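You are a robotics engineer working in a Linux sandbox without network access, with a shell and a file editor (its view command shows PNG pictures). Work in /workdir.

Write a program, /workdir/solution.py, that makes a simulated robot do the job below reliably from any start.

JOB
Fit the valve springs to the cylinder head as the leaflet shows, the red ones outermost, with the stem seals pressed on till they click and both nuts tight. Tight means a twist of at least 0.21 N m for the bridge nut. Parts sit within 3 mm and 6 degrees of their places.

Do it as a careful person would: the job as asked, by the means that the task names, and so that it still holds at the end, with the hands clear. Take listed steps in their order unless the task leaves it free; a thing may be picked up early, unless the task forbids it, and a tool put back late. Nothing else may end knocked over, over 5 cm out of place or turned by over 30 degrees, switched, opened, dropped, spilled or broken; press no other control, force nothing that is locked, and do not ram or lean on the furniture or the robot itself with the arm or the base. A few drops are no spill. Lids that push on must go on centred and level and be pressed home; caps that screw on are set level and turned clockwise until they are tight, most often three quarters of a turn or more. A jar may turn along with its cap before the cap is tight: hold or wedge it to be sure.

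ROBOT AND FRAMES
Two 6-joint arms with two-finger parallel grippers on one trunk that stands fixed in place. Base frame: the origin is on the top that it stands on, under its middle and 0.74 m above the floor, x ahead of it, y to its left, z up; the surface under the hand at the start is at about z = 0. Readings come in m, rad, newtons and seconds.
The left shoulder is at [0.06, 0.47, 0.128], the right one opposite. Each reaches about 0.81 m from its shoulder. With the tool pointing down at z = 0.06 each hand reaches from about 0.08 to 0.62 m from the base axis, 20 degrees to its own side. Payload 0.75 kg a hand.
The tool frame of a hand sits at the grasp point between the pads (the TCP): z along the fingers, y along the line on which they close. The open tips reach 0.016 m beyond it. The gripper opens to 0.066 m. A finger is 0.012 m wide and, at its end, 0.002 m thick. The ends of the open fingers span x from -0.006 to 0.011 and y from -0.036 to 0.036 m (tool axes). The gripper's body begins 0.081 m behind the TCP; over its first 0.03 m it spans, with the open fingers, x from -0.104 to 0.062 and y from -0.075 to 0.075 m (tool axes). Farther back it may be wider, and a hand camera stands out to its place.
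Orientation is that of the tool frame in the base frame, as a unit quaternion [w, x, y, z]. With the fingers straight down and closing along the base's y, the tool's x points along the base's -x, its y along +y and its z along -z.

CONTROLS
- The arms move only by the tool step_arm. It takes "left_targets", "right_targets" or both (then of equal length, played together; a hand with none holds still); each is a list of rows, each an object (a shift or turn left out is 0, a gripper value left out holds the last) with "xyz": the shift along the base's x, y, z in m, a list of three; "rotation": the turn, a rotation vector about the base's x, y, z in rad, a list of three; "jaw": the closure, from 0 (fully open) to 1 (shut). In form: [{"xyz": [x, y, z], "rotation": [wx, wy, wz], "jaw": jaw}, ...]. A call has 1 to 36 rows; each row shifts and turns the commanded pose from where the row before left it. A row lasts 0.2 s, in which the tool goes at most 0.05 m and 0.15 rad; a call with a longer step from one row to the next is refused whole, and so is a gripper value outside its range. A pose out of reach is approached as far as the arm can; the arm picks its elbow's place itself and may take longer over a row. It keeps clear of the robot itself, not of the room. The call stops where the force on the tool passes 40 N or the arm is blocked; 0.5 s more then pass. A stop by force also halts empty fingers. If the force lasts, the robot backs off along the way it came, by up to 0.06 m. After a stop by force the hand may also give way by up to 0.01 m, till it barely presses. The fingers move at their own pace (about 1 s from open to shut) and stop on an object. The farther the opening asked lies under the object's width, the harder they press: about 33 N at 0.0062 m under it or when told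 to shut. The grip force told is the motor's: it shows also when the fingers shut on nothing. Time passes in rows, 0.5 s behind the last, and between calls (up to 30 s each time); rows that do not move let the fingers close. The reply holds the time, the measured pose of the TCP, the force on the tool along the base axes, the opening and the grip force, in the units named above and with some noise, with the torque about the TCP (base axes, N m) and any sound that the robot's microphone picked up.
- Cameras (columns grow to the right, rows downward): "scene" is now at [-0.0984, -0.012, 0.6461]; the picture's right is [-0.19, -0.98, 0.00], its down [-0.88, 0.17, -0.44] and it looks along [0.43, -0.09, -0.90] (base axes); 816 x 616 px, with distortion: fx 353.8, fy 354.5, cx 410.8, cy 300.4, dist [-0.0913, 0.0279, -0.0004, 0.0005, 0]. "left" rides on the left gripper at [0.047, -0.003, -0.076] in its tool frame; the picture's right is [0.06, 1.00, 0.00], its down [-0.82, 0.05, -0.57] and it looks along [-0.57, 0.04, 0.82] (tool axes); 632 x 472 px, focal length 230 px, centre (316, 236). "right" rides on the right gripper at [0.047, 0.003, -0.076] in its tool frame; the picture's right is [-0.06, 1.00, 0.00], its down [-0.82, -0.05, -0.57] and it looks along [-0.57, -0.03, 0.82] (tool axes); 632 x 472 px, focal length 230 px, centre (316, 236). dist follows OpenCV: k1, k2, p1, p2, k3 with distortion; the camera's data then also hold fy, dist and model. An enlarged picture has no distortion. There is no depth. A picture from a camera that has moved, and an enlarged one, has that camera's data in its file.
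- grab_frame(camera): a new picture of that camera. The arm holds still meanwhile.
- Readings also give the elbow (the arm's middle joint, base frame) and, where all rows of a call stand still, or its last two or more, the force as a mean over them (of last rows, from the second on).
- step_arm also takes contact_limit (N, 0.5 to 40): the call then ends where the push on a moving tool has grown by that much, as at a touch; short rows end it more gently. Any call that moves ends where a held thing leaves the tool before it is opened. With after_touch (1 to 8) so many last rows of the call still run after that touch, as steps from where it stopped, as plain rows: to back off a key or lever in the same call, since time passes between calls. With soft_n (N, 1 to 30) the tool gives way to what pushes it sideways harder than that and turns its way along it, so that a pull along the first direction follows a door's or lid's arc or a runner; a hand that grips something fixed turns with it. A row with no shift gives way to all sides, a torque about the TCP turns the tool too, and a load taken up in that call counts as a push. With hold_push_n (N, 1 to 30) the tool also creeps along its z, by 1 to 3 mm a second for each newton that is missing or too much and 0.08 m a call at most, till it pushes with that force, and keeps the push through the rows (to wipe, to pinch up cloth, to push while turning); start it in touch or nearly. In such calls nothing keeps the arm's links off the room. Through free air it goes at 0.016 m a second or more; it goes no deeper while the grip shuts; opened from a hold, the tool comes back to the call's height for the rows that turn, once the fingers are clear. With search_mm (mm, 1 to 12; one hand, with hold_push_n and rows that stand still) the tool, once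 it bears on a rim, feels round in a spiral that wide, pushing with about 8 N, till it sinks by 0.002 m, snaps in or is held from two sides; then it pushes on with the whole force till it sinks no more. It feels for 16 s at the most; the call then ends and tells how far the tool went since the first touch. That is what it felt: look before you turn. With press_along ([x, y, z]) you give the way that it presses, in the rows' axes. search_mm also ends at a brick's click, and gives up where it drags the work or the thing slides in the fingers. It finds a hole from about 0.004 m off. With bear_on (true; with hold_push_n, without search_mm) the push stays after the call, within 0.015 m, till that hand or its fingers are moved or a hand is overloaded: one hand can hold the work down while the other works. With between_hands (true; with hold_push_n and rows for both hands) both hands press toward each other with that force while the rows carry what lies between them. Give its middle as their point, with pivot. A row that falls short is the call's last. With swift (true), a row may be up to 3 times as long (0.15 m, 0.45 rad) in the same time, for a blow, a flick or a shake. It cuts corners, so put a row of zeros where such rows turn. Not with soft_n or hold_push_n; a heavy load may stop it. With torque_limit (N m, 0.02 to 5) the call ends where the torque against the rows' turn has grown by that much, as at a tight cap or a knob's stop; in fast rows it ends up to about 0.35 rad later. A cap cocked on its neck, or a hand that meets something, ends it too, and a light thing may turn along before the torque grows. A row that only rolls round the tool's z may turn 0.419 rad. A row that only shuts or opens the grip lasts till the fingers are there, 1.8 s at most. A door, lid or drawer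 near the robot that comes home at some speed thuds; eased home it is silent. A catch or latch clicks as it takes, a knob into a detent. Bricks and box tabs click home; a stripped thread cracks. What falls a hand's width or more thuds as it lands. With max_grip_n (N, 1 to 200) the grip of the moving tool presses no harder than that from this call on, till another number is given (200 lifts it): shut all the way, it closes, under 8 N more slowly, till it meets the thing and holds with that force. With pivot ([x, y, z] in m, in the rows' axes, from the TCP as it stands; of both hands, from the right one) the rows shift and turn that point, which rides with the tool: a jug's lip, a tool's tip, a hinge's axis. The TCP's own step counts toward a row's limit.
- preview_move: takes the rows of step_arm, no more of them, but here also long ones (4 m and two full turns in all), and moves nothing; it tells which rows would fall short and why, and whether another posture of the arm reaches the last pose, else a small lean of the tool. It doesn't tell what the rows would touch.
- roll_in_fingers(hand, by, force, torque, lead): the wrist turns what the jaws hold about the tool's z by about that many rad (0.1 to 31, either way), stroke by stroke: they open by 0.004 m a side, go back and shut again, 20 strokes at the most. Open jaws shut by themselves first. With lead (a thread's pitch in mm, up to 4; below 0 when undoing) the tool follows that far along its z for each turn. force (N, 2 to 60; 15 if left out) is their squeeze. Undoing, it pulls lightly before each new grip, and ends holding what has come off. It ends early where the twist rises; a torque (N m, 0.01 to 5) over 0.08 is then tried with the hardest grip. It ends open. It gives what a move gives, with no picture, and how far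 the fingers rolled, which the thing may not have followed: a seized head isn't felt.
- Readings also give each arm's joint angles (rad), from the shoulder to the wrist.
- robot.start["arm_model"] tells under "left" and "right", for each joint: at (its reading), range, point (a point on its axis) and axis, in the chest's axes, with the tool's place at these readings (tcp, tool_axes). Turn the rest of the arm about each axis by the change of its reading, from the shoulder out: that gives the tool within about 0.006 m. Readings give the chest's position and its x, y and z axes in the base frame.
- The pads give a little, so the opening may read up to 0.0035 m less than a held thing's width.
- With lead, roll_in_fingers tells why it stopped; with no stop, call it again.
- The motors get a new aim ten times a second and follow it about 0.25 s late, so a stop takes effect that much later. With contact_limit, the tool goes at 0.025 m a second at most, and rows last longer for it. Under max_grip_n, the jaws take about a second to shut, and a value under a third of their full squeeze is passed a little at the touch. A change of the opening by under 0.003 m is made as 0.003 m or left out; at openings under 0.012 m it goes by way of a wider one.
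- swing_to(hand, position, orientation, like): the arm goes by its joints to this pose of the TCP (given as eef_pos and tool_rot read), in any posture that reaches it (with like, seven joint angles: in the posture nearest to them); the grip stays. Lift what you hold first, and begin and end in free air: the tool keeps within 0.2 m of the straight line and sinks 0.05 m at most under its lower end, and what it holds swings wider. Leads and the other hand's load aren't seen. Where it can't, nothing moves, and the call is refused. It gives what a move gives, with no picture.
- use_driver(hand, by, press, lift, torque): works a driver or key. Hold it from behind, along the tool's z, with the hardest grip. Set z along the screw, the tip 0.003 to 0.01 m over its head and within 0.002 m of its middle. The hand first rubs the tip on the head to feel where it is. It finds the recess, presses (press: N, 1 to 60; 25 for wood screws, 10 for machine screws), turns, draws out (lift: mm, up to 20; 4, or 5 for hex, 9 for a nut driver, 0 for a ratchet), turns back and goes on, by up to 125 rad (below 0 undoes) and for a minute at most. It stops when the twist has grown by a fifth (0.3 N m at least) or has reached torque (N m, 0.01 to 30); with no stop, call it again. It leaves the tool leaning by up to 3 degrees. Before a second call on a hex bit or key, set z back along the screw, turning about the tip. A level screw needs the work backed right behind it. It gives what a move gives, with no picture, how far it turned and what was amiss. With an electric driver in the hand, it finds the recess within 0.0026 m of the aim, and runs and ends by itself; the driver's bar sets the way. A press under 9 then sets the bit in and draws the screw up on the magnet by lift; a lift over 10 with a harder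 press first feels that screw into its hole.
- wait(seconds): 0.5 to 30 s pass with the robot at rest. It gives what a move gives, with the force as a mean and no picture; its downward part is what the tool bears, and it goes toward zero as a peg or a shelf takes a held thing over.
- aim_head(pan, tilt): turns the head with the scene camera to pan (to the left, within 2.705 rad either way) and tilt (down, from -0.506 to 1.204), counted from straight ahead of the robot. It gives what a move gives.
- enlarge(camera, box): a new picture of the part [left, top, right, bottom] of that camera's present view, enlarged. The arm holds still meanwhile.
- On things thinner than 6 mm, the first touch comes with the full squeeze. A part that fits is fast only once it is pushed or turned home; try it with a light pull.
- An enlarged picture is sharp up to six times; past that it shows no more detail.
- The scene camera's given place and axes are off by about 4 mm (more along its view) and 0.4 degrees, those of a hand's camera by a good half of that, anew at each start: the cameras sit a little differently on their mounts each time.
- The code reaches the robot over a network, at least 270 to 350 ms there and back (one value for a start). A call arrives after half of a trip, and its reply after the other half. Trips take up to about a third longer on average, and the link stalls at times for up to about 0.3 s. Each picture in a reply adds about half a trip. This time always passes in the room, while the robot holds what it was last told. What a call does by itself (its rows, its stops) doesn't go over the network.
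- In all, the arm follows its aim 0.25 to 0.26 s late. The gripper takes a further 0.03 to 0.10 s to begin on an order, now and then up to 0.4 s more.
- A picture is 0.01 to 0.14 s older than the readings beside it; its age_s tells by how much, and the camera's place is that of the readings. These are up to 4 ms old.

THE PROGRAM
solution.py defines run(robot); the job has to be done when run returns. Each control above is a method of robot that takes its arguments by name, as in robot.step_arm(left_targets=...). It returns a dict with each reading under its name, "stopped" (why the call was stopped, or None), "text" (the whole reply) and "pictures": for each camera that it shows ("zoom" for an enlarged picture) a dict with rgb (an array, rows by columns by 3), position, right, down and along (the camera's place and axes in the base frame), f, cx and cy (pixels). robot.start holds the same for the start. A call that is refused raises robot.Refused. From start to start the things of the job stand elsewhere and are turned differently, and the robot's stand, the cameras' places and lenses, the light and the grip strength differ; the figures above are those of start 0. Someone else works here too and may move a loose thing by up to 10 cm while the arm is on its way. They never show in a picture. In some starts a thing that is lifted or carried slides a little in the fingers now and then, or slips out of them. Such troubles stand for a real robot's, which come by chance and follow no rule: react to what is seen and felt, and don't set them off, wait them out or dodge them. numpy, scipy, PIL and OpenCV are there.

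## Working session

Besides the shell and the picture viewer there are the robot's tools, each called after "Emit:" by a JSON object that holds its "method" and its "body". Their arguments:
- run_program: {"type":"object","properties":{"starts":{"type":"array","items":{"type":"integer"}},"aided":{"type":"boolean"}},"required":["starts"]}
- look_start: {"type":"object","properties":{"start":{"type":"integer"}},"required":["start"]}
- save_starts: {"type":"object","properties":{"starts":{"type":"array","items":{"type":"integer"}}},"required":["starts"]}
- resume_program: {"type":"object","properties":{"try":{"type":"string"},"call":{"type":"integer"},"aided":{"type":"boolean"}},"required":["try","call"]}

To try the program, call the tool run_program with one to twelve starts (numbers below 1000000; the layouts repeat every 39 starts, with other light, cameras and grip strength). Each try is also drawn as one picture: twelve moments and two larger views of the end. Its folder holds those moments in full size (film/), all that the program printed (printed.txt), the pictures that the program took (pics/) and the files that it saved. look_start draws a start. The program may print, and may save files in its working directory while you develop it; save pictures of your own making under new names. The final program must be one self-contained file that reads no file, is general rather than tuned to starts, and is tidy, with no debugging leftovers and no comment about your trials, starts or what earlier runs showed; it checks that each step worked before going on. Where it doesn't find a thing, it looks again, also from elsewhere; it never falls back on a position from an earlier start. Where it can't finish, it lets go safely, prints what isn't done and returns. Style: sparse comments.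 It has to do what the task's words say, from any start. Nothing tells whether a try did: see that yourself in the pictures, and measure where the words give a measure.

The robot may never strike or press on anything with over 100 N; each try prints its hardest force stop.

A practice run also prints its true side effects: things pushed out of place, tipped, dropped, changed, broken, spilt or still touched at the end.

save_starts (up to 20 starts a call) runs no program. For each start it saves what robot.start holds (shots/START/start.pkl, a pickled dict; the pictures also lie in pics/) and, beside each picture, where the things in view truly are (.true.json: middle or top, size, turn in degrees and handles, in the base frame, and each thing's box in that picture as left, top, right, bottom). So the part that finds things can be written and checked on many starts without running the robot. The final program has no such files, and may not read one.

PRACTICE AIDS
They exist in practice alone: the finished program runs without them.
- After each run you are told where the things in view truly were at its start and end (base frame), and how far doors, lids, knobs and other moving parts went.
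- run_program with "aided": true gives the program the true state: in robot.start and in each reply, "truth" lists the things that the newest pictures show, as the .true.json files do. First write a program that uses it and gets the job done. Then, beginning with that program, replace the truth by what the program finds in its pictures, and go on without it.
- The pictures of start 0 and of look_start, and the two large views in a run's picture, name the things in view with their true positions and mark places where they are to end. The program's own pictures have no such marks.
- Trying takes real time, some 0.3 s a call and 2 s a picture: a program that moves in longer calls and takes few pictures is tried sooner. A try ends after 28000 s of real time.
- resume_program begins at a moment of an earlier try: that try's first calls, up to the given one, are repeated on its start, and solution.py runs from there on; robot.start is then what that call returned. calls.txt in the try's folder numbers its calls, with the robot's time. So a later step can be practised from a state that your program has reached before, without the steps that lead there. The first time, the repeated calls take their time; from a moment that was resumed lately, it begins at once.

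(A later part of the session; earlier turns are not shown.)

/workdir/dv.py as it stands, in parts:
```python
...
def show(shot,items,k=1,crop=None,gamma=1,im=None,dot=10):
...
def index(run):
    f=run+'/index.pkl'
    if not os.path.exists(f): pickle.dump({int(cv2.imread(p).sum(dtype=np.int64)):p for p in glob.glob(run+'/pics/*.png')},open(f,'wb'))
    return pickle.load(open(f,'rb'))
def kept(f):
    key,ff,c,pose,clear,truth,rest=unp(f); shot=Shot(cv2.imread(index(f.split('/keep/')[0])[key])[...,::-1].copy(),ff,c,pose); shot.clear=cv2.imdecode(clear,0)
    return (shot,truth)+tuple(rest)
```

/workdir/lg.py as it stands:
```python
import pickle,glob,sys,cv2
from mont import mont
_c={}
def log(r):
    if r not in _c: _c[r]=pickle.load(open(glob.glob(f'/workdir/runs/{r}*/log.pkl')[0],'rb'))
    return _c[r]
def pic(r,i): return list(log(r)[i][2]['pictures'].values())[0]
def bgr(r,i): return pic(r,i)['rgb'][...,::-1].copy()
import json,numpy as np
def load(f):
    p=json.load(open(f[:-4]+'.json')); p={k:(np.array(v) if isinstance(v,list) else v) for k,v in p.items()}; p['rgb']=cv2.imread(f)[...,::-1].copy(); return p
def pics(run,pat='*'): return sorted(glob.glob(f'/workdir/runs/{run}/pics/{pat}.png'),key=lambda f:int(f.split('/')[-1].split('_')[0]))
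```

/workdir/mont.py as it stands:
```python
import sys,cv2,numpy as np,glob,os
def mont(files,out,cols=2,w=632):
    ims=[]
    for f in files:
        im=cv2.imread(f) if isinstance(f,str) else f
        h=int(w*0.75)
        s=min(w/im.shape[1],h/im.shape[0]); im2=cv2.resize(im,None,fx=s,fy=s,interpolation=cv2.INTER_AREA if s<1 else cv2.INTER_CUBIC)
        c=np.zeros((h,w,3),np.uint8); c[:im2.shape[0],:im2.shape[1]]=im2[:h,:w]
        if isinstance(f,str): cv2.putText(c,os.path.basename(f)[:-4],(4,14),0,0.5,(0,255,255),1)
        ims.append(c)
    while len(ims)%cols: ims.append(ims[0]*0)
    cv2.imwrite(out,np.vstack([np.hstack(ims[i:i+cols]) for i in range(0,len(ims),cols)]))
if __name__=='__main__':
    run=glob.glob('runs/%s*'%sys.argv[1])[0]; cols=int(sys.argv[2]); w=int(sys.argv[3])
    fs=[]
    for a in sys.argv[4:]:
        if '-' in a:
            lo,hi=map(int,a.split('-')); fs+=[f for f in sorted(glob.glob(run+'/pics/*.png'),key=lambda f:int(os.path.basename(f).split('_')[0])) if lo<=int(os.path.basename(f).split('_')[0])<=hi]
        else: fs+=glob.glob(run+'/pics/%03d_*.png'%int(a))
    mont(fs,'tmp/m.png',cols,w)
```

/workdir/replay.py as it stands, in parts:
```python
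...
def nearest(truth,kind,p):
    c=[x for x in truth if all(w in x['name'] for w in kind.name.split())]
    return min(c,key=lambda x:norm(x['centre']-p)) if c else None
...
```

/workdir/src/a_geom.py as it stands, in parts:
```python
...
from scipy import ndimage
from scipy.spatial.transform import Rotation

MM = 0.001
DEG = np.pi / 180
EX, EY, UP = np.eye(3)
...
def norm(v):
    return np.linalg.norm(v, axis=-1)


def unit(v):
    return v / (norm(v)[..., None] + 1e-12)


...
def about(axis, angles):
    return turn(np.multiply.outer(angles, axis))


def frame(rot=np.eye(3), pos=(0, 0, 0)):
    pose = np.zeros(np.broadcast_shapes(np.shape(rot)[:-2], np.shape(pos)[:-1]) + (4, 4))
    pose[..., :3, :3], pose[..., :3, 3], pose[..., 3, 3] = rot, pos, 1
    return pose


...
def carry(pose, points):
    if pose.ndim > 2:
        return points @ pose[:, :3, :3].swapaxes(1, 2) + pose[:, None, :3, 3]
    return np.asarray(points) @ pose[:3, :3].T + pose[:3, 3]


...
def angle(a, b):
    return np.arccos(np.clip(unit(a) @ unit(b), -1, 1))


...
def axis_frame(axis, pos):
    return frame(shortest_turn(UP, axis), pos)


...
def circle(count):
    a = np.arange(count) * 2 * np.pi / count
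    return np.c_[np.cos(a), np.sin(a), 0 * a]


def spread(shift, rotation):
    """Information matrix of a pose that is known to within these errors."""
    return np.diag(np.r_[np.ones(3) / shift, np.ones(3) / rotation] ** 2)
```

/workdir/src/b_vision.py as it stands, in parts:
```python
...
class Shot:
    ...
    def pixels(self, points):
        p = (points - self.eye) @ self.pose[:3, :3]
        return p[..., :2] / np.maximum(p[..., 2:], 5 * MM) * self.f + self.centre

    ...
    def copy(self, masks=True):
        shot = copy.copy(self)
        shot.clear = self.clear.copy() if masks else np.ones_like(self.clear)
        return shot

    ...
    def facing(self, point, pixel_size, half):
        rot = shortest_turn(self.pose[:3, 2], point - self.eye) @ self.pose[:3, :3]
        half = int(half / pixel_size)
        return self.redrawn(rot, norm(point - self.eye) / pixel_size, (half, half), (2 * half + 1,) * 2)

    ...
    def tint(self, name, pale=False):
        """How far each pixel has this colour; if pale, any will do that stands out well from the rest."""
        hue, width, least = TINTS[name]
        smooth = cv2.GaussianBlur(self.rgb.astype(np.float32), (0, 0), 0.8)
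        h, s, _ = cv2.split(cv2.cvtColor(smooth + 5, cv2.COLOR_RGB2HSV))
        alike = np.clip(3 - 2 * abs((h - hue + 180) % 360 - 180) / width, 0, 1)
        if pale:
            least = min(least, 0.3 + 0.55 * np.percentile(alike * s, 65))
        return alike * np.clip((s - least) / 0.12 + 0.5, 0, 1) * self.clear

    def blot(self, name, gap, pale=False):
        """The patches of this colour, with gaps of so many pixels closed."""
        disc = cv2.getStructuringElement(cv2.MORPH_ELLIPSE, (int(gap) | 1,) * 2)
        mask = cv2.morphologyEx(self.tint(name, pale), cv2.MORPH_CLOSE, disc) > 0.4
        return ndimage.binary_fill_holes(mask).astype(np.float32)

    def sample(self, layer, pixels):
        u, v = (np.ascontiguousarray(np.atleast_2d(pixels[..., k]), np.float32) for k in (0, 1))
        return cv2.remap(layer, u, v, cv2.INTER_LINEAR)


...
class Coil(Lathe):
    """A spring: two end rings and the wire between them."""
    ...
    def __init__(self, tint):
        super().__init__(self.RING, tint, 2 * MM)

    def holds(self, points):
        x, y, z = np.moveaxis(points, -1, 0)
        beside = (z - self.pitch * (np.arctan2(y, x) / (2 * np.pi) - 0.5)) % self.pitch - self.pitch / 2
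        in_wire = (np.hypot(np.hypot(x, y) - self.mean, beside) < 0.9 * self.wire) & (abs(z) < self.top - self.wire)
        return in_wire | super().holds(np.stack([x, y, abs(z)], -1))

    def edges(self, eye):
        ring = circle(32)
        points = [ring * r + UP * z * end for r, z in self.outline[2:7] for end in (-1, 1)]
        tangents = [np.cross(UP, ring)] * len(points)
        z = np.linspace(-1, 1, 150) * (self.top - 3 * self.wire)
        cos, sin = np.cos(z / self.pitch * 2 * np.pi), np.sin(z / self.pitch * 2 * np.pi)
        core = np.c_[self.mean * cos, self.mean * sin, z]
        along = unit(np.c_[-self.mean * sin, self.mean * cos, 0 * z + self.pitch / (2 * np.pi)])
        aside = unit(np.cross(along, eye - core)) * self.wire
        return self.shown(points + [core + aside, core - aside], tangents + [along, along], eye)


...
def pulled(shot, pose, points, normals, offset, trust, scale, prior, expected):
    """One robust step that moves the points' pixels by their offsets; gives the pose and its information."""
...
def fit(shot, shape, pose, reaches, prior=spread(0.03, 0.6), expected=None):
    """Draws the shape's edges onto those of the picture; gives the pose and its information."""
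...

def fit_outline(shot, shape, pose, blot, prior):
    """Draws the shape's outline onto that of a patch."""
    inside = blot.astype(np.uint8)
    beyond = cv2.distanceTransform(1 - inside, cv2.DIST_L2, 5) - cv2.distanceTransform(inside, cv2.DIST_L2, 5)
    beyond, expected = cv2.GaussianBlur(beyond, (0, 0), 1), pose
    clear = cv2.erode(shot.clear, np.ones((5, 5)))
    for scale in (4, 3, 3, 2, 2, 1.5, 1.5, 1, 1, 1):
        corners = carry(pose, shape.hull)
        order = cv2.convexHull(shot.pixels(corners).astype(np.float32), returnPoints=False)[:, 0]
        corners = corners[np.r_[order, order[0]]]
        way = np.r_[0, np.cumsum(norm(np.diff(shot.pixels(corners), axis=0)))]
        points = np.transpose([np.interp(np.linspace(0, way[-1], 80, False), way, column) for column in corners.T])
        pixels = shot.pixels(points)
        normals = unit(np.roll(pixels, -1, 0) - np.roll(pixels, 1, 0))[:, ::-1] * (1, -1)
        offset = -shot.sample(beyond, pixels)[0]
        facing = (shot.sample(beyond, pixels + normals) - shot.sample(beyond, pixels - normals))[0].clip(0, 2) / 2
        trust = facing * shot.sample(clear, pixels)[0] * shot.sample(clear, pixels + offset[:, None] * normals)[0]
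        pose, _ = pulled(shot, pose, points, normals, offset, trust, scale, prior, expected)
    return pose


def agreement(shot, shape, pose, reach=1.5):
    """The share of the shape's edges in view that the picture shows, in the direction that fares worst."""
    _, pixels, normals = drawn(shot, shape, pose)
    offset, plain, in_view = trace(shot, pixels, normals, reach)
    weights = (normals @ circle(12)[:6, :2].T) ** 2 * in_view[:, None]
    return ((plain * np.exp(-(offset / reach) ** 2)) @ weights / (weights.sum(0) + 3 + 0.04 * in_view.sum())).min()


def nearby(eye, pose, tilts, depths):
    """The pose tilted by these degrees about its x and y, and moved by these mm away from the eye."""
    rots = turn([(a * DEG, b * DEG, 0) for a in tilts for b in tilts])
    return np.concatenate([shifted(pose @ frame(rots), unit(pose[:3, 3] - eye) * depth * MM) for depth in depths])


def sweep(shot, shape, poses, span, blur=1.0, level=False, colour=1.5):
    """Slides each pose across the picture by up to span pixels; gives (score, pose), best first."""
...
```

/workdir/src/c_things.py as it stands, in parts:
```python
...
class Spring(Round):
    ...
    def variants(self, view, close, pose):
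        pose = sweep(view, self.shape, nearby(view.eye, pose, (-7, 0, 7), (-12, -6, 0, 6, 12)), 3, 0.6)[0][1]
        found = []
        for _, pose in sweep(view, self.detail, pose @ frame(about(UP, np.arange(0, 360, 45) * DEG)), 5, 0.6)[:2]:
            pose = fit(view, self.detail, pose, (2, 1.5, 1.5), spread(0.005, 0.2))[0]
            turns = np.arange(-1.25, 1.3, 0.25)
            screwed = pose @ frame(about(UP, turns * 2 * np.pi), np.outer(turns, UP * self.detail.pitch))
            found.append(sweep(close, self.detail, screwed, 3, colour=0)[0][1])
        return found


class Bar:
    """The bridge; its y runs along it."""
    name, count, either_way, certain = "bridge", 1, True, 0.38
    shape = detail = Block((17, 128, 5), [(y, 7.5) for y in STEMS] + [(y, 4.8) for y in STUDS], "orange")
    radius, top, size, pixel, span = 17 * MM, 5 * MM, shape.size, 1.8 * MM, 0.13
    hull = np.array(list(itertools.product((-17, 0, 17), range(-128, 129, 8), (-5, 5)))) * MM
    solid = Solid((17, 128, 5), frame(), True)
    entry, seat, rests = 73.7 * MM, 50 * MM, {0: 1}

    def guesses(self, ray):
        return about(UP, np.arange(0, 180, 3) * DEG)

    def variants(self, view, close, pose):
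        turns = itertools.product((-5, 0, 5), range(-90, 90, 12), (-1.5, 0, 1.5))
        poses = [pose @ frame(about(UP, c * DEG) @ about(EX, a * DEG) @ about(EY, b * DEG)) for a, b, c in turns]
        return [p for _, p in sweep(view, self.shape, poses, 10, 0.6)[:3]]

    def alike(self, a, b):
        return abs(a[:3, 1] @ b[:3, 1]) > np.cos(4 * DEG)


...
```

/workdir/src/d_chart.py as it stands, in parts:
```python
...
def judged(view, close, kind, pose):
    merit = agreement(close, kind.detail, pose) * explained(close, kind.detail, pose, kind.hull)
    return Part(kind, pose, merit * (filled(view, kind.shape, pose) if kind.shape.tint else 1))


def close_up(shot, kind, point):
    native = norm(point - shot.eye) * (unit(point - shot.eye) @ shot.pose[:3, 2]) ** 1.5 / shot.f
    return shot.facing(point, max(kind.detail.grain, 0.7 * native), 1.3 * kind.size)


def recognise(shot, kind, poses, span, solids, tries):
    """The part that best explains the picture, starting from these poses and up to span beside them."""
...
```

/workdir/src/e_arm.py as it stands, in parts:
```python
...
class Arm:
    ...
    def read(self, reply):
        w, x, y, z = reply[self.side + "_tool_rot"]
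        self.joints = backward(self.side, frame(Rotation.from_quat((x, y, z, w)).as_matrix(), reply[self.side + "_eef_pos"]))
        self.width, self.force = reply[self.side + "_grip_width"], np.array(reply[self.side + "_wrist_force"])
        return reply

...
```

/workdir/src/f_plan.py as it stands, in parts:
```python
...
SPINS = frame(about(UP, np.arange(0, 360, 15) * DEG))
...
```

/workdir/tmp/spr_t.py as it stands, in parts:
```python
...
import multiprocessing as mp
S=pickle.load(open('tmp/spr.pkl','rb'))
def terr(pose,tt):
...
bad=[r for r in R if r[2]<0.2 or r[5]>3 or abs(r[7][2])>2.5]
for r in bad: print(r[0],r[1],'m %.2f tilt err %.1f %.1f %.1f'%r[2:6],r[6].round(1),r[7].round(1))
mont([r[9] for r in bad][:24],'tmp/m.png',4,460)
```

View /workdir/tmp/m.png

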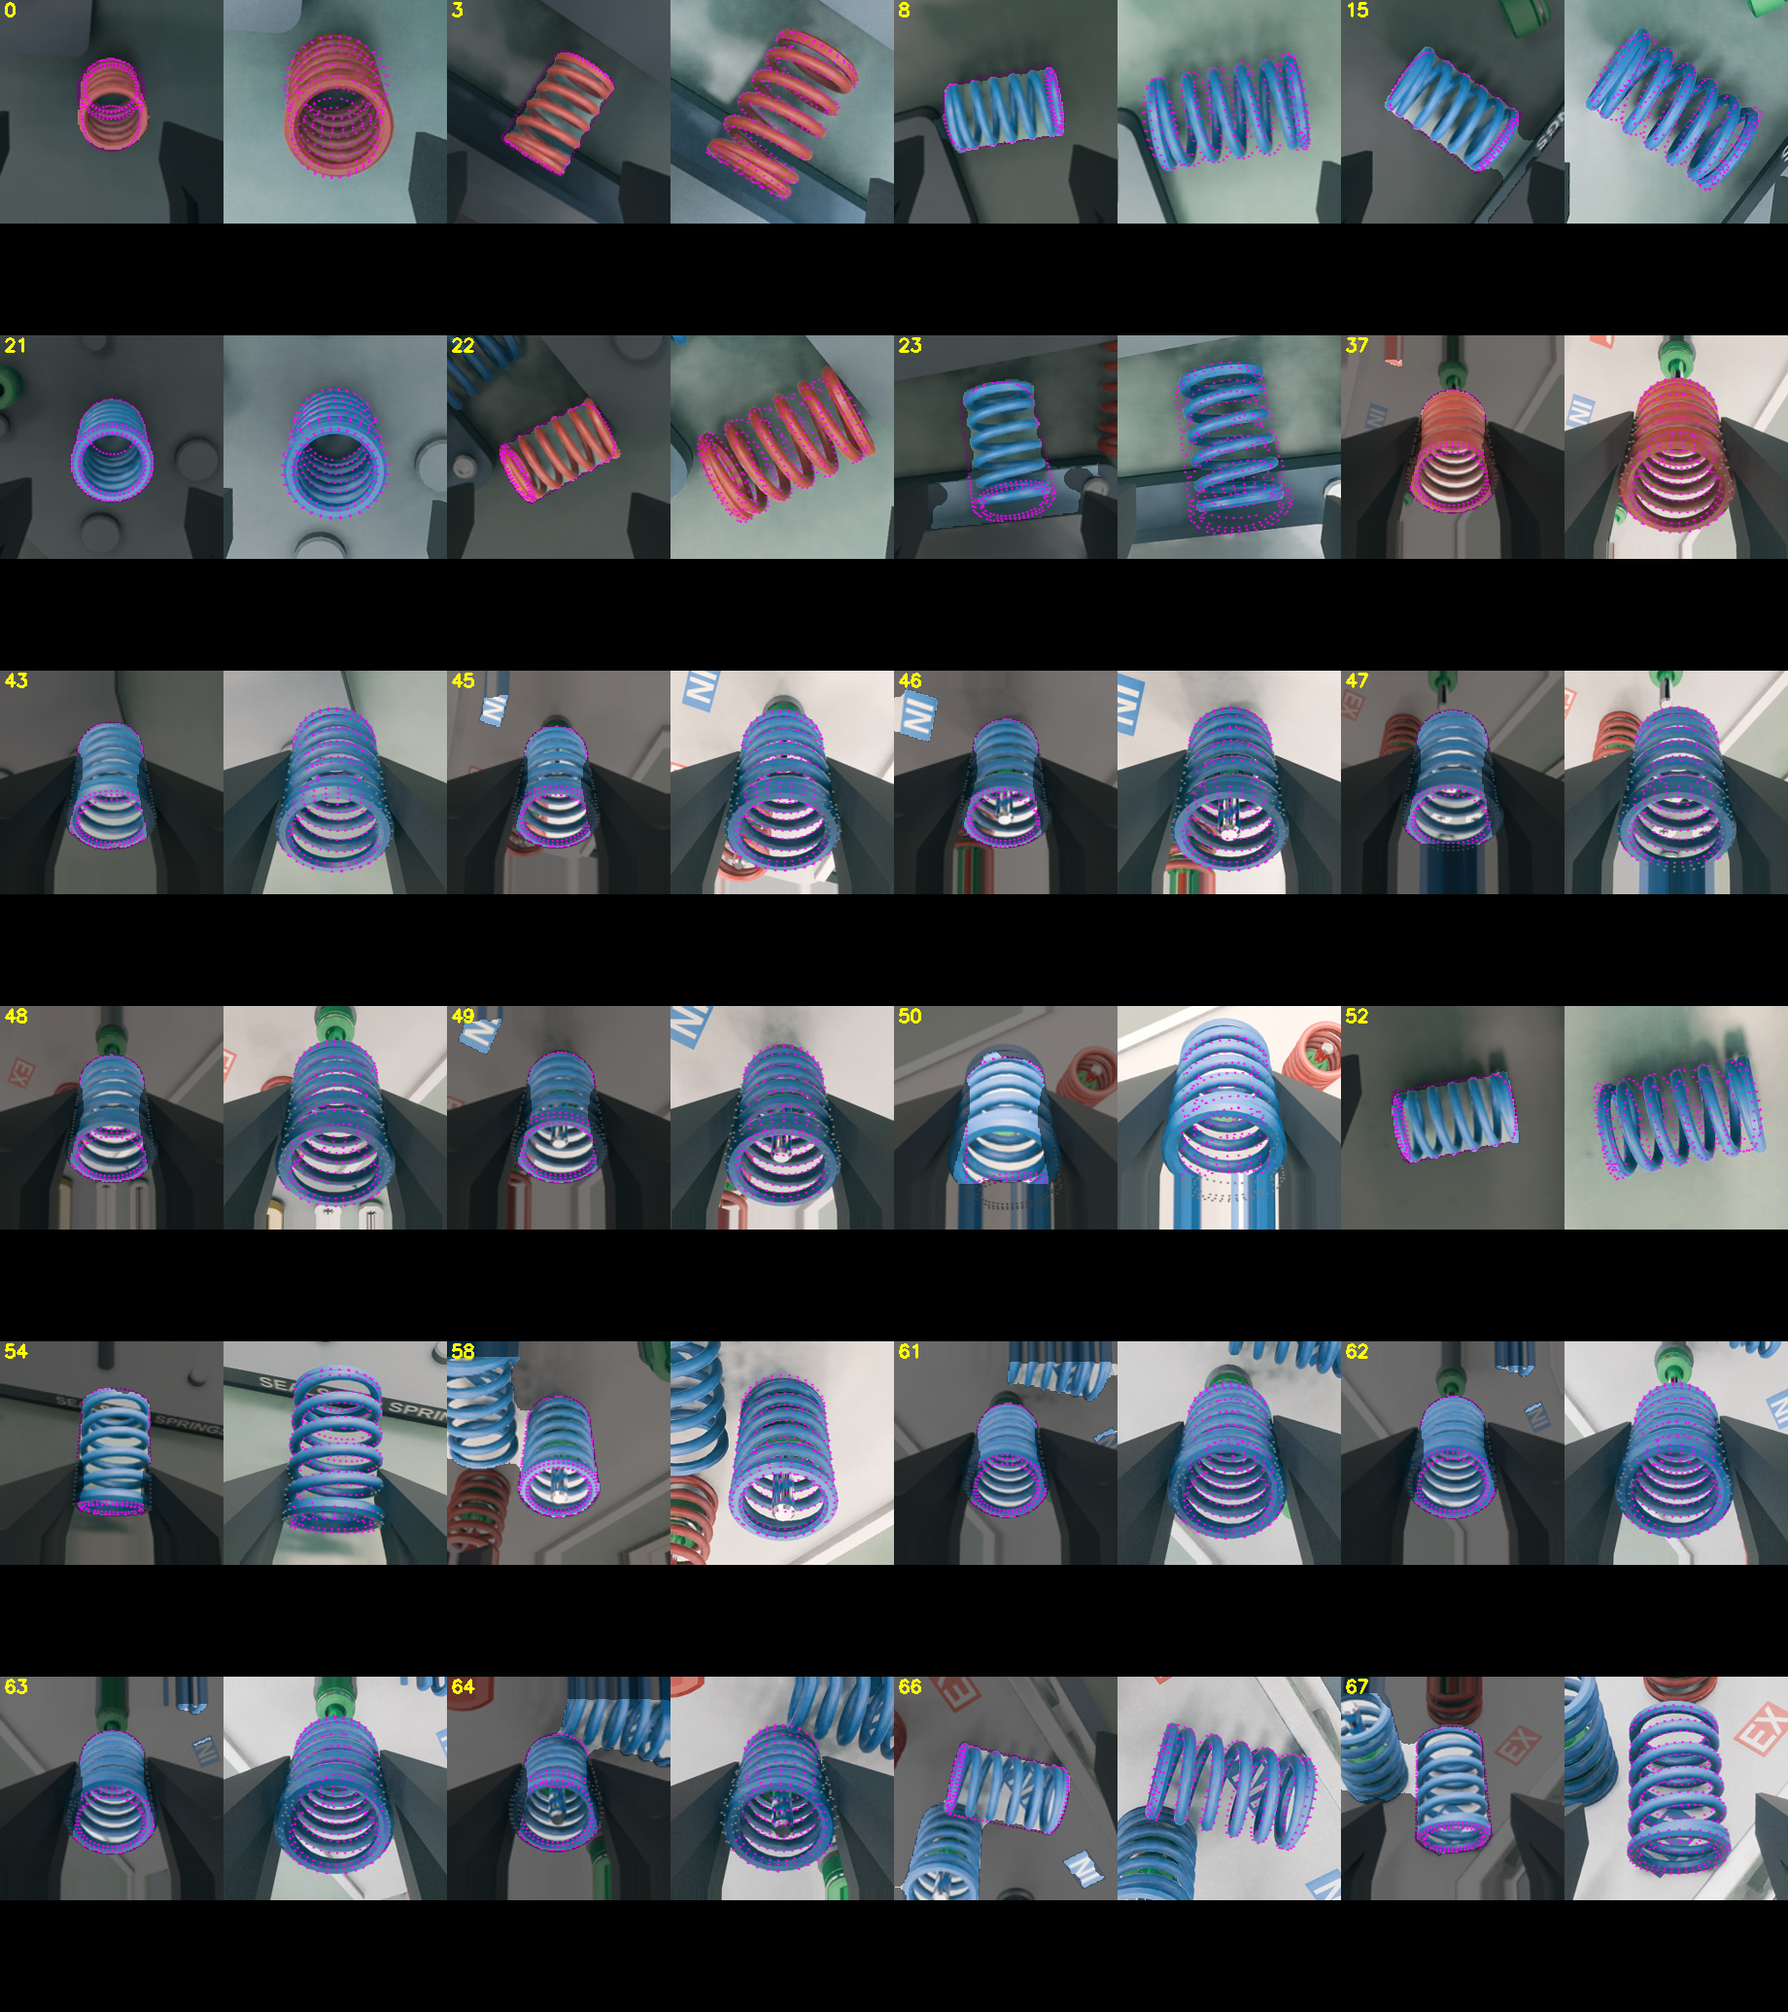

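```bash
cd /workdir && sed -n '/def mont/,/^def /p' mont.py lg.py 2>/dev/null | head -20; cat > tmp/spr_t2.py <<'EOF'
from dv import *
from replay import nearest
import multiprocessing as mp
from scipy.spatial import cKDTree
S=pickle.load(open('tmp/spr.pkl','rb'))
def terr(pose,tt):
    t=angle(pose[:3,2],UP)/DEG; return min(abs(t-tt['tilt']),abs(180-t-tt['tilt']))
z=np.linspace(-1,1,220)*18.45*MM
CORE=np.vstack([np.c_[Coil.mean*np.cos(z/Coil.pitch*2*np.pi),Coil.mean*np.sin(z/Coil.pitch*2*np.pi),z]]+[circle(44)*Coil.mean+UP*e*18.45*MM for e in (-1,1)])
def fit_core(shot,poses,mask,prior,scales):
    clear=cv2.erode(shot.clear,np.ones((5,5)),borderValue=0)
    mask=mask.astype(np.uint8)
    beyond=cv2.GaussianBlur(cv2.distanceTransform(1-mask,cv2.DIST_L2,5)-cv2.distanceTransform(mask,cv2.DIST_L2,5),(0,0),0.8)
    slope=np.dstack(np.gradient(beyond)[::-1])
    edge=np.argwhere((mask-cv2.erode(mask,np.ones((3,3))))*clear)[:,::-1].astype(float)
    edge=edge[::len(edge)//350+1]
    out=shot.sample(slope,edge)[0]; edge=edge-unit(out)*shot.sample(beyond,edge)[0][:,None].clip(-1,1); out=unit(out)
    res=[]
    for pose in poses:
        expected=pose
        for scale in scales:
            core=carry(pose,CORE); px=shot.pixels(core); r=1.58*MM*shot.f/norm(core-shot.eye)
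            d,j=cKDTree(px).query(edge); n=unit(edge-px[j]); off=d-r[j]
            trust=((n*out).sum(1)>0)*1.0+0.1
            o=shot.sample(beyond,px)[0]+0.6*r; k=(o>0)&(shot.sample(clear,px)[0]>0)
            pose,_=pulled(shot,pose,np.r_[core[j],core[k]],np.r_[n,-unit(shot.sample(slope,px)[0][k])],np.r_[off,o[k]],np.r_[trust,np.ones(k.sum())],scale,prior,expected)
        res.append((np.sum(1/(1+off**2))-np.sum(o[k]**2/(1+o[k]**2)),pose))
    return sorted(res,key=lambda x:-x[0])
def mirrored(pose,eye):
    ray=unit(pose[:3,3]-eye); a=pose[:3,2]; return axis_frame(a-2*(a@ray)*ray,pose[:3,3])
def job(i):
    shot,truth,part,poses,span,solids=kept(S[i]); kind=part.kind
    if len(poses)==13: shot=shot.copy(False)
    view = shot.facing(np.mean([pose[:3, 3] for pose in poses], 0), kind.pixel, span + 1.3 * kind.size)
    pose=sweep(view,kind.shape,poses,int(span/kind.pixel))[0][1]
    v=shot.facing(pose[:3,3],0.5*MM,1.6*kind.size); out=[]
    close=close_up(shot,kind,pose[:3,3])
    def fin(p,sw):
        if sw: p=sweep(close,kind.detail,p@frame(about(UP,np.arange(0,360,15)*DEG)),2,colour=0)[0][1]
        return judged(view,close,kind,fit(close,kind.detail,p,(3,2.5,2,1.5,1.5),spread(0.006,0.2))[0])
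    t=time.time()
    blot=v.blot(kind.shape.tint,17,True)
    starts=[fit_outline(v,kind.shape,p,blot,spread(0.015,0.4)) for p in (pose,mirrored(pose,shot.eye))]
    a=max([fin(p,1) for p in starts],key=lambda p:p.merit); t1=time.time()
    mask=v.tint(kind.shape.tint,True)>0.5
    rs=fit_core(v,[p@frame(about(UP,a*DEG)) for p in (pose,mirrored(pose,shot.eye)) for a in (0,90,180,270)],mask,spread(0.015,0.8),(4,3,3,2,2,1.5))
    p1=fit_core(v,[p for _,p in rs[:3]],mask,spread(0.015,0.8),(2,1.5,1.5,1,1,1))[0][1]
    b=max([fin(p1,0),fin(p1,1)],key=lambda p:p.merit); t2=time.time()
    tt=nearest(truth,kind,b.middle)
    im=np.hstack([show(close,[(kind.detail,p.pose)],230/len(close.rgb),dot=8,gamma=0.75) for p in (a,b)])
    cv2.putText(im,'%d'%i,(4,16),0,0.6,(0,255,255),2)
    return i,len(poses),a.merit,b.merit,terr(a.pose,tt),terr(p1,tt),terr(b.pose,tt),(a.middle-tt['centre'])*1e3,(b.middle-tt['centre'])*1e3,(t1-t,t2-t1),im
with mp.Pool(2) as P: R=P.map(job,range(len(S)))
a=np.array([r[2:7] for r in R]); print('median',np.median(a,0),'90%',np.percentile(a,90,0),'dt',np.mean([r[9] for r in R],0))
bad=[r for r in R if min(r[2:4])<0.12 or max(r[4],r[6])>4 or norm(r[7]-r[8])>2]
for r in bad: print(r[0],r[1],'m %.2f %.2f tilt err %.1f | %.1f %.1f'%r[2:7],r[7].round(1),r[8].round(1))
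ims=[r[10] for r in bad][:24]; ims+=[ims[0]*0]*(-len(ims)%4)
cv2.imwrite('tmp/m.png',np.vstack([np.hstack([cv2.resize(x,(440,220)) for x in ims[k:k+4]]) for k in range(0,len(ims),4)]))
EOF
./py tmp/spr_t2.py
```

```text
def mont(files,out,cols=2,w=632):
    ims=[]
    for f in files:
        im=cv2.imread(f) if isinstance(f,str) else f
        h=int(w*0.75)
        s=min(w/im.shape[1],h/im.shape[0]); im2=cv2.resize(im,None,fx=s,fy=s,interpolation=cv2.INTER_AREA if s<1 else cv2.INTER_CUBIC)
        c=np.zeros((h,w,3),np.uint8); c[:im2.shape[0],:im2.shape[1]]=im2[:h,:w]
        if isinstance(f,str): cv2.putText(c,os.path.basename(f)[:-4],(4,14),0,0.5,(0,255,255),1)
        ims.append(c)
    while len(ims)%cols: ims.append(ims[0]*0)
    cv2.imwrite(out,np.vstack([np.hstack(ims[i:i+cols]) for i in range(0,len(ims),cols)]))
if __name__=='__main__':
    run=glob.glob('runs/%s*'%sys.argv[1])[0]; cols=int(sys.argv[2]); w=int(sys.argv[3])
    fs=[]
    for a in sys.argv[4:]:
        if '-' in a:
            lo,hi=map(int,a.split('-')); fs+=[f for f in sorted(glob.glob(run+'/pics/*.png'),key=lambda f:int(os.path.basename(f).split('_')[0])) if lo<=int(os.path.basename(f).split('_')[0])<=hi]
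        else: fs+=glob.glob(run+'/pics/%03d_*.png'%int(a))
    mont(fs,'tmp/m.png',cols,w)
import pickle,glob,sys,cv2
median [0.23  0.268 0.597 0.92  0.281] 90% [ 0.382  0.384 14.332  6.233  6.337] dt [0.457 0.325]
8 102 m 0.09 0.23 tilt err 11.7 | 0.7 0.5 [ 5.4 -1.9  2.6] [ 5.6 -0.4  1.9]
15 102 m 0.09 0.05 tilt err 5.1 | 39.0 38.1 [0.1 0.1 0. ] [ 2.1 -0.8 -3.5]
22 99 m 0.12 0.04 tilt err 5.9 | 53.9 54.8 [ 3.2  0.9 -5.8] [0.5 4.1 4. ]
23 104 m 0.04 0.26 tilt err 13.6 | 1.0 0.1 [ 1.8  3.5 16.5] [ 1.4  1.9 -0. ]
43 13 m 0.05 0.08 tilt err 77.4 | 5.3 4.6 [ 9.4 -6.  -5.2] [-1.8 -4.1  3.9]
44 13 m 0.06 0.22 tilt err 72.8 | 0.0 0.2 [ -2.8 -11.   -1.9] [-4.4 -5.3 -1.2]
45 13 m 0.06 0.31 tilt err 12.3 | 0.6 0.2 [-6.6  2.1  8.6] [-3.6 -5.6 -0.3]
46 13 m 0.07 0.18 tilt err 13.9 | 1.9 2.7 [-6.4  1.6  6. ] [-4.4 -4.2  0.5]
47 13 m 0.11 0.08 tilt err 10.2 | 4.8 4.6 [-6.6 -0.8  1.6] [ -1.3 -10.   -5.1]
48 13 m 0.07 0.31 tilt err 80.1 | 0.9 0.1 [-0.4 -9.4 -1.7] [-4.3 -5.6 -0.5]
49 13 m 0.05 0.19 tilt err 16.2 | 2.0 3.1 [-7.8  2.5  6.9] [-4.3 -3.7  0.9]
50 13 m 0.05 0.02 tilt err 9.6 | 38.7 38.9 [-4.5 -5.5  0.3] [  0.8 -10.2 -18.5]
51 100 m 0.21 0.05 tilt err 0.0 | 52.5 51.4 [ 1.4 -4.3 -0.8] [ 2.4 -5.2 -2.3]
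52 103 m 0.15 0.24 tilt err 3.3 | 0.0 0.2 [ 1.2 -5.8 -2.7] [ 1.6 -4.5 -0.7]
54 13 m 0.25 0.06 tilt err 0.0 | 15.1 15.8 [ 1.8 -3.2 -0.6] [ 1.1 -3.2  5.5]
55 13 m 0.18 0.05 tilt err 0.4 | 14.9 15.2 [-2.9 -5.8 -1.9] [-5.7 -2.1 -1.3]
56 13 m 0.28 0.06 tilt err 0.5 | 60.4 61.9 [-3.8 -5.8 -0.5] [ 0.4 -8.3 -8.5]
59 102 m 0.25 0.05 tilt err 0.1 | 67.0 67.2 [-3.7 -4.9 -0.5] [-4.7 -7.5  5.6]
61 13 m 0.09 0.14 tilt err 10.0 | 3.9 4.2 [-7.4 -9.6  7.7] [-6.3 -8.   4.1]
62 13 m 0.10 0.27 tilt err 11.5 | 1.4 0.8 [ -6.9 -11.7   8.1] [-3.7 -6.1 -0.1]
63 13 m 0.08 0.23 tilt err 11.3 | 1.9 1.3 [ -7.5 -12.2   6.9] [-4.6 -6.3  0.2]
64 13 m 0.09 0.08 tilt err 7.3 | 6.1 6.2 [-6.5 -8.8  4.9] [-7.1 -9.5  5.3]
66 100 m 0.08 0.21 tilt err 5.6 | 0.4 0.0 [-3.5 -1.9 -5.5] [-4.3 -4.  -1.1]
67 1 m 0.16 0.27 tilt err 2.5 | 1.4 0.2 [-3.4 -4.1 -4. ] [-4.  -3.7 -1.2]
68 13 m 0.04 0.27 tilt err 28.0 | 1.2 0.1 [-4.1 -1.4  7.5] [-3.1 -3.5 -0.6]
69 13 m 0.05 0.26 tilt err 33.2 | 0.1 0.2 [ -2.5 -17.5   2.5] [-3.2 -4.6 -0.8]
70 13 m 0.05 0.06 tilt err 31.2 | 13.5 13.4 [ -1.9 -16.4   2.6] [ -1.6 -15.1   2. ]
71 13 m 0.03 0.04 tilt err 48.8 | 1.9 1.5 [ -1.3 -22.4   1.4] [-3.  -9.3 -0.4]
73 101 m 0.10 0.24 tilt err 5.9 | 1.0 0.4 [-7.5 -5.2 -1.8] [-7.9 -3.9  0.2]
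76 13 m 0.05 0.17 tilt err 11.5 | 0.5 0.1 [-2.1 -4.4 -2.2] [-3.5 -5.2 -0.8]
77 13 m 0.05 0.16 tilt err 20.7 | 0.0 0.4 [-9.1 -6.5 -1.4] [-3.  -4.6 -1.7]
78 13 m 0.04 0.13 tilt err 22.9 | 0.9 0.1 [-4.4 -5.7 -2.8] [-3.6 -5.3 -1.5]
82 13 m 0.12 0.20 tilt err 7.2 | 1.3 1.5 [-6.5 -9.5  8. ] [-5.  -7.6  3.3]
83 13 m 0.12 0.33 tilt err 7.1 | 0.6 0.3 [-5.9 -9.8  5.9] [-4.  -5.5 -0.4]
84 13 m 0.12 0.09 tilt err 4.9 | 5.5 4.9 [-5.4 -9.   3.1] [  1.2   4.7 -12.1]
85 13 m 0.11 0.16 tilt err 6.5 | 1.5 1.3 [-5.2 -8.8  6. ] [-3.4 -6.3  1.9]
90 13 m 0.15 0.31 tilt err 6.2 | 0.1 0.6 [-0.2 -3.  -2. ] [-0.6 -1.1 -1.1]
91 13 m 0.18 0.31 tilt err 5.8 | 0.4 0.4 [-0.3 -2.8 -1.7] [-0.8 -0.8 -0.9]
103 101 m 0.10 0.28 tilt err 7.7 | 3.1 0.1 [-3.3 -2.1 -2.1] [-3.4 -1.2 -1.1]
107 13 m 0.06 0.19 tilt err 3.7 | 0.0 0.1 [-0.8 -1.2 -2. ] [-1.  -0.7 -1.7]
108 13 m 0.07 0.04 tilt err 13.1 | 3.1 1.9 [-0.8  3.1 -1.1] [0.1 6.4 0.2]
109 13 m 0.08 0.18 tilt err 7.4 | 0.2 0.5 [-2.2 -1.1 -1.4] [-2.4 -1.5 -1.4]
110 13 m 0.02 0.02 tilt err 16.6 | 12.2 12.1 [2.5 1.6 1.6] [ 3.5 -4.  -1.3]
111 100 m 0.00 0.00 tilt err 76.5 | 26.3 24.4 [ -7.8 352.5 -47.3] [   3.9  290.6 -190. ]
114 13 m 0.08 0.19 tilt err 10.4 | 2.9 3.1 [-4.1 -3.6  8.4] [-2.  -0.8  2.8]
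115 13 m 0.09 0.16 tilt err 10.0 | 3.6 3.4 [-3.6 -4.7  7. ] [-2.1 -1.4  2.3]
116 13 m 0.09 0.14 tilt err 11.4 | 2.9 2.4 [-4.7 -6.6  7.3] [-2.6 -2.3  2.2]
117 13 m 0.09 0.11 tilt err 10.6 | 6.6 6.8 [-3.6 -4.3  7.8] [-2.9 -3.   5.2]
```

```bash
cd /workdir && ./py - <<'EOF'
p='src/b_vision.py'; s=open(p).read()
old=s[s.index("        h, s, _ = cv2.split"):s.index("    def blot(")]
new='''        h, s, v = cv2.split(cv2.cvtColor(smooth + 5, cv2.COLOR_RGB2HSV))
        alike = np.clip(3 - 2 * abs((h - hue + 180) % 360 - 180) / width, 0, 1)
        strong = (s - least) / 0.12
        if pale:
            strong = np.maximum(strong, (s * v - 36 - 0.7 * np.percentile(alike * s * v, 60)) / 12)
        return alike * np.clip(strong + 0.5, 0, 1) * self.clear

'''
s=s.replace(old,new); open(p,'w').write(s)
s=open('tmp/spr_t2.py').read()
s=s.replace("for p in (pose,mirrored(pose,shot.eye)) for a in","for p in starts for a in")
open('tmp/spr_t2.py','w').write(s)
EOF
./py tmp/spr_t2.py
```

```text
/workdir/src/b_vision.py:336: RuntimeWarning: invalid value encountered in subtract
  facing = (shot.sample(beyond, pixels + normals) - shot.sample(beyond, pixels - normals))[0].clip(0, 2) / 2
numpy/linalg/_linalg.py:2431: RuntimeWarning: invalid value encountered in det
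  r = _umath_linalg.det(a, signature=signature)
multiprocessing.pool.RemoteTraceback: 
"""
Traceback (most recent call last):
  File "/workdir/tmp/spr_t2.py", line 43, in job
    starts=[fit_outline(v,kind.shape,p,blot,spread(0.015,0.4)) for p in (pose,mirrored(pose,shot.eye))]
            ~~~~~~~~~~~^^^^^^^^^^^^^^^^^^^^^^^^^^^^^^^^^^^^^^^
  File "/workdir/src/b_vision.py", line 338, in fit_outline
    pose, _ = pulled(shot, pose, points, normals, offset, trust, scale, prior, expected)
              ~~~~~~^^^^^^^^^^^^^^^^^^^^^^^^^^^^^^^^^^^^^^^^^^^^^^^^^^^^^^^^^^^^^^^^^^^^
  File "/workdir/src/b_vision.py", line 302, in pulled
    step, pull = np.zeros(6), prior @ twist(expected, pose)
                                      ~~~~~^^^^^^^^^^^^^^^^
  File "/workdir/src/a_geom.py", line 80, in twist
    return np.r_[goal[:3, 3] - pose[:3, 3], turn_vector(goal[:3, :3] @ pose[:3, :3].T)]
                                            ~~~~~~~~~~~^^^^^^^^^^^^^^^^^^^^^^^^^^^^^^^
  File "/workdir/src/a_geom.py", line 32, in turn_vector
    return Rotation.from_matrix(rot).as_rotvec()
           ~~~~~~~~~~~~~~~~~~~~^^^^^
  File "scipy/spatial/transform/_rotation.pyx", line 1159, in scipy.spatial.transform._rotation.Rotation.from_matrix
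numpy.linalg.LinAlgError: SVD did not converge
"""

The above exception was the direct cause of the following exception:

Traceback (most recent call last):
  File "/workdir/tmp/spr_t2.py", line 53, in <module>
    with mp.Pool(2) as P: R=P.map(job,range(len(S)))
                            ~~~~~^^^^^^^^^^^^^^^^^^^
numpy.linalg.LinAlgError: SVD did not converge
```

```bash
cd /workdir && ./py - <<'EOF'
p='src/b_vision.py'; s=open(p).read()
old=s[s.index("def fit_outline("):s.index("def agreement(")]
new='''class Patch:
    """The part of a picture that a mask marks, for shapes to be drawn onto."""

    def __init__(self, shot, mask):
        inside = mask.astype(np.uint8)
        gaps = [cv2.distanceTransform(side, cv2.DIST_L2, 5).clip(0, 99) for side in (1 - inside, inside)]
        beyond = cv2.GaussianBlur(gaps[0] - gaps[1], (0, 0), 0.8)
        clear = cv2.erode(shot.clear, np.ones((5, 5)), borderValue=0)
        self.shot, self.field = shot, np.dstack([beyond, clear, *np.gradient(beyond)[::-1]])
        border = np.argwhere((inside - cv2.erode(inside, np.ones((3, 3)))) * clear)[:, ::-1]
        self.border = border[::len(border) // 350 + 1]

    def at(self, pixels):
        """How far the pixels lie beyond the patch, whether they are in view, and the way out."""
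        field = self.shot.sample(self.field, pixels)[0]
        return field[:, 0], field[:, 1] > 0.9, unit(field[:, 2:])

    def fit_outline(self, shape, pose):
        shot, expected = self.shot, pose
        for scale in (4, 3, 3, 2, 2, 1.5, 1.5, 1):
            corners = carry(pose, shape.hull)
            order = cv2.convexHull(shot.pixels(corners).astype(np.float32), returnPoints=False)[:, 0]
            corners = corners[np.r_[order, order[0]]]
            way = np.r_[0, np.cumsum(norm(np.diff(shot.pixels(corners), axis=0)))]
            points = np.transpose([np.interp(np.linspace(0, way[-1], 80, False), way, column) for column in corners.T])
            pixels = shot.pixels(points)
            normals = unit(np.roll(pixels, -1, 0) - np.roll(pixels, 1, 0))[:, ::-1] * (1, -1)
            beyond, clear, out = self.at(pixels)
            trust = (out * normals).sum(1).clip(0) * clear * self.at(pixels - beyond[:, None] * normals)[1]
            pose, _ = pulled(shot, pose, points, normals, -beyond, trust, scale, spread(0.015, 0.4), expected)
        return pose

    def fit_wire(self, coil, pose, scales):
        """Draws a coil's wire onto the patch; gives a score and the pose."""
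        if len(self.border) < 20:
            return 0, pose
        shot, expected, (beyond, _, out) = self.shot, pose, self.at(self.border)
        border = self.border - out * beyond[:, None]
        for scale in scales:
            core = carry(pose, coil.core)
            pixels, radius = shot.pixels(core), coil.wire * shot.f / norm(core - shot.eye)
            gap, nearest = cKDTree(pixels).query(border)
            normals = unit(border - pixels[nearest])
            beyond, clear, away = self.at(pixels)
            beyond += 0.6 * radius
            bare = (beyond > 0) & clear
            offset = np.r_[gap - radius[nearest], beyond[bare]]
            trust = np.r_[0.1 + ((normals * out).sum(1) > 0), np.ones(bare.sum())]
            pose, _ = pulled(shot, pose, np.r_[core[nearest], core[bare]], np.r_[normals, -away[bare]],
                             offset, trust, scale, spread(0.015, 0.8), expected)
        return np.sum(1 / (1 + offset ** 2)) - bare.sum(), pose


'''
s=s.replace(old,new)
s=s.replace('''        super().__init__(self.RING, tint, 2 * MM)
''','''        super().__init__(self.RING, tint, 2 * MM)
        end = self.top - self.wire
        self.core = np.vstack([self.helix(np.linspace(-end, end, 220))]
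                              + [circle(44) * self.mean + UP * z for z in (-end, end)])

    def helix(self, z):
        phase = z / self.pitch * 2 * np.pi
        return np.c_[self.mean * np.cos(phase), self.mean * np.sin(phase), z]
''')
old=s[s.index("        z = np.linspace(-1, 1, 150)"):s.index("        aside = unit(np.cross(along")]
new='''        core = self.helix(np.linspace(-1, 1, 150) * (self.top - 3 * self.wire))
        along = unit(np.cross(UP, core) + UP * self.pitch / (2 * np.pi))
'''
s=s.replace(old,new)
open(p,'w').write(s)
p='src/a_geom.py'; s=open(p).read()
s=s.replace("from scipy.spatial.transform","from scipy.spatial import cKDTree\nfrom scipy.spatial.transform"); open(p,'w').write(s)
p='src/c_things.py'; s=open(p).read()
old=s[s.index("        pose = sweep(view, self.shape, nearby(view.eye, pose, (-7, 0, 7), (-12, -6, 0, 6, 12)), 3, 0.6)[0][1]"):s.index("class Bar:")]
new='''        view, tint = close.facing(pose[:3, 3], 0.5 * MM, 1.5 * self.size), self.shape.tint
        whole, wire = Patch(view, view.blot(tint, 17, True)), Patch(view, view.tint(tint, True) > 0.5)
        ray, axis = unit(pose[:3, 3] - view.eye), pose[:3, 2]
        mirrored = axis_frame(axis - 2 * (axis @ ray) * ray, pose[:3, 3])
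        poses = [whole.fit_outline(self.shape, start) for start in (pose, mirrored)]
        for scales in ((4, 3, 2, 2, 1.5), (2, 1.5, 1.5, 1, 1)):
            poses = np.concatenate([pose @ frame(about(UP, np.arange(4) * np.pi / 2)) for pose in poses])
            found = sorted((wire.fit_wire(self.detail, pose, scales) for pose in poses), key=lambda item: -item[0])
            poses = [found[0][1]]
        return poses + [sweep(close, self.detail, poses[0] @ SPINS, 2, colour=0)[0][1]]


'''
s=s.replace(old,new); open(p,'w').write(s)
p='src/d_chart.py'; s=open(p).read()
s=s.replace("0.7 * native), 1.3 * kind.size)","0.7 * native), (1.5 if isinstance(kind, Spring) else 1.3) * kind.size)")
open(p,'w').write(s)
EOF
cat > tmp/spr_t3.py <<'EOF'
from dv import *
from replay import nearest
import multiprocessing as mp
S=pickle.load(open('tmp/spr.pkl','rb'))
def terr(pose,tt):
    t=angle(pose[:3,2],UP)/DEG; return min(abs(t-tt['tilt']),abs(180-t-tt['tilt']))
def job(i):
    shot,truth,part,poses,span,solids=kept(S[i]); kind=part.kind
    if len(poses)==13: shot=shot.copy(False)
    t=time.time(); b=recognise(shot,kind,poses,span,solids,8); dt=time.time()-t
    tt=nearest(truth,kind,b.middle); close=close_up(shot,kind,b.middle)
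    im=show(close,[(kind.detail,b.pose)],300/len(close.rgb),dot=9,gamma=0.75)
    cv2.putText(im,'%d'%i,(4,16),0,0.6,(0,255,255),2)
    return i,len(poses),b.merit,terr(b.pose,tt),(b.middle-tt['centre'])*1e3,dt,im
with mp.Pool(2) as P: R=P.map(job,range(len(S)))
a=np.array([r[2:4]+r[5:6] for r in R]); print('median',np.median(a,0),'90%',np.percentile(a,90,0),'max',a.max(0))
bad=[r for r in R if r[2]<0.16 or r[3]>2.5 or abs(r[4][2])>2.2]
for r in bad: print(r[0],r[1],'m %.2f tilt err %.1f'%r[2:4],r[4].round(1))
ims=[r[-1] for r in bad][:24]; ims+=[ims[0]*0]*(-len(ims)%6)
cv2.imwrite('tmp/m.png',np.vstack([np.hstack([cv2.resize(x,(300,300)) for x in ims[k:k+6]]) for k in range(0,len(ims),6)]))
EOF
./py tmp/spr_t3.py
```

```text
median [0.284 0.271 0.481] 90% [0.379 2.501 2.347] max [ 0.42  86.38   4.127]
1 102 m 0.15 tilt err 3.6 [-0.4 -2.9  1.9]
10 99 m 0.26 tilt err 0.2 [ 1.8  0.9 -2.3]
43 13 m 0.15 tilt err 0.9 [ 1.1 -5.3  1.2]
46 13 m 0.19 tilt err 2.6 [-4.4 -4.2  0.6]
61 13 m 0.18 tilt err 3.6 [-5.7 -7.2  3.2]
62 13 m 0.21 tilt err 2.7 [-4.6 -7.4  1.8]
63 13 m 0.18 tilt err 3.2 [-5.3 -7.5  1.8]
64 13 m 0.12 tilt err 3.0 [-4.9 -7.3  2.3]
71 13 m 0.07 tilt err 15.5 [ -2.9 -12.1   0.8]
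78 13 m 0.14 tilt err 0.7 [-2.2 -5.1 -0.9]
82 13 m 0.21 tilt err 1.5 [-5.1 -7.6  3.4]
85 13 m 0.17 tilt err 3.6 [-4.4 -7.4  3.7]
110 13 m 0.07 tilt err 0.3 [-1.7 -0.6 -0.2]
111 100 m 0.00 tilt err 86.4 [274.4 -30.7  17.6]
114 13 m 0.15 tilt err 3.7 [-2.3 -1.2  3.6]
116 13 m 0.19 tilt err 2.7 [-2.3 -1.7  1.8]
117 13 m 0.15 tilt err 3.4 [-2.3 -1.7  3.1]
```

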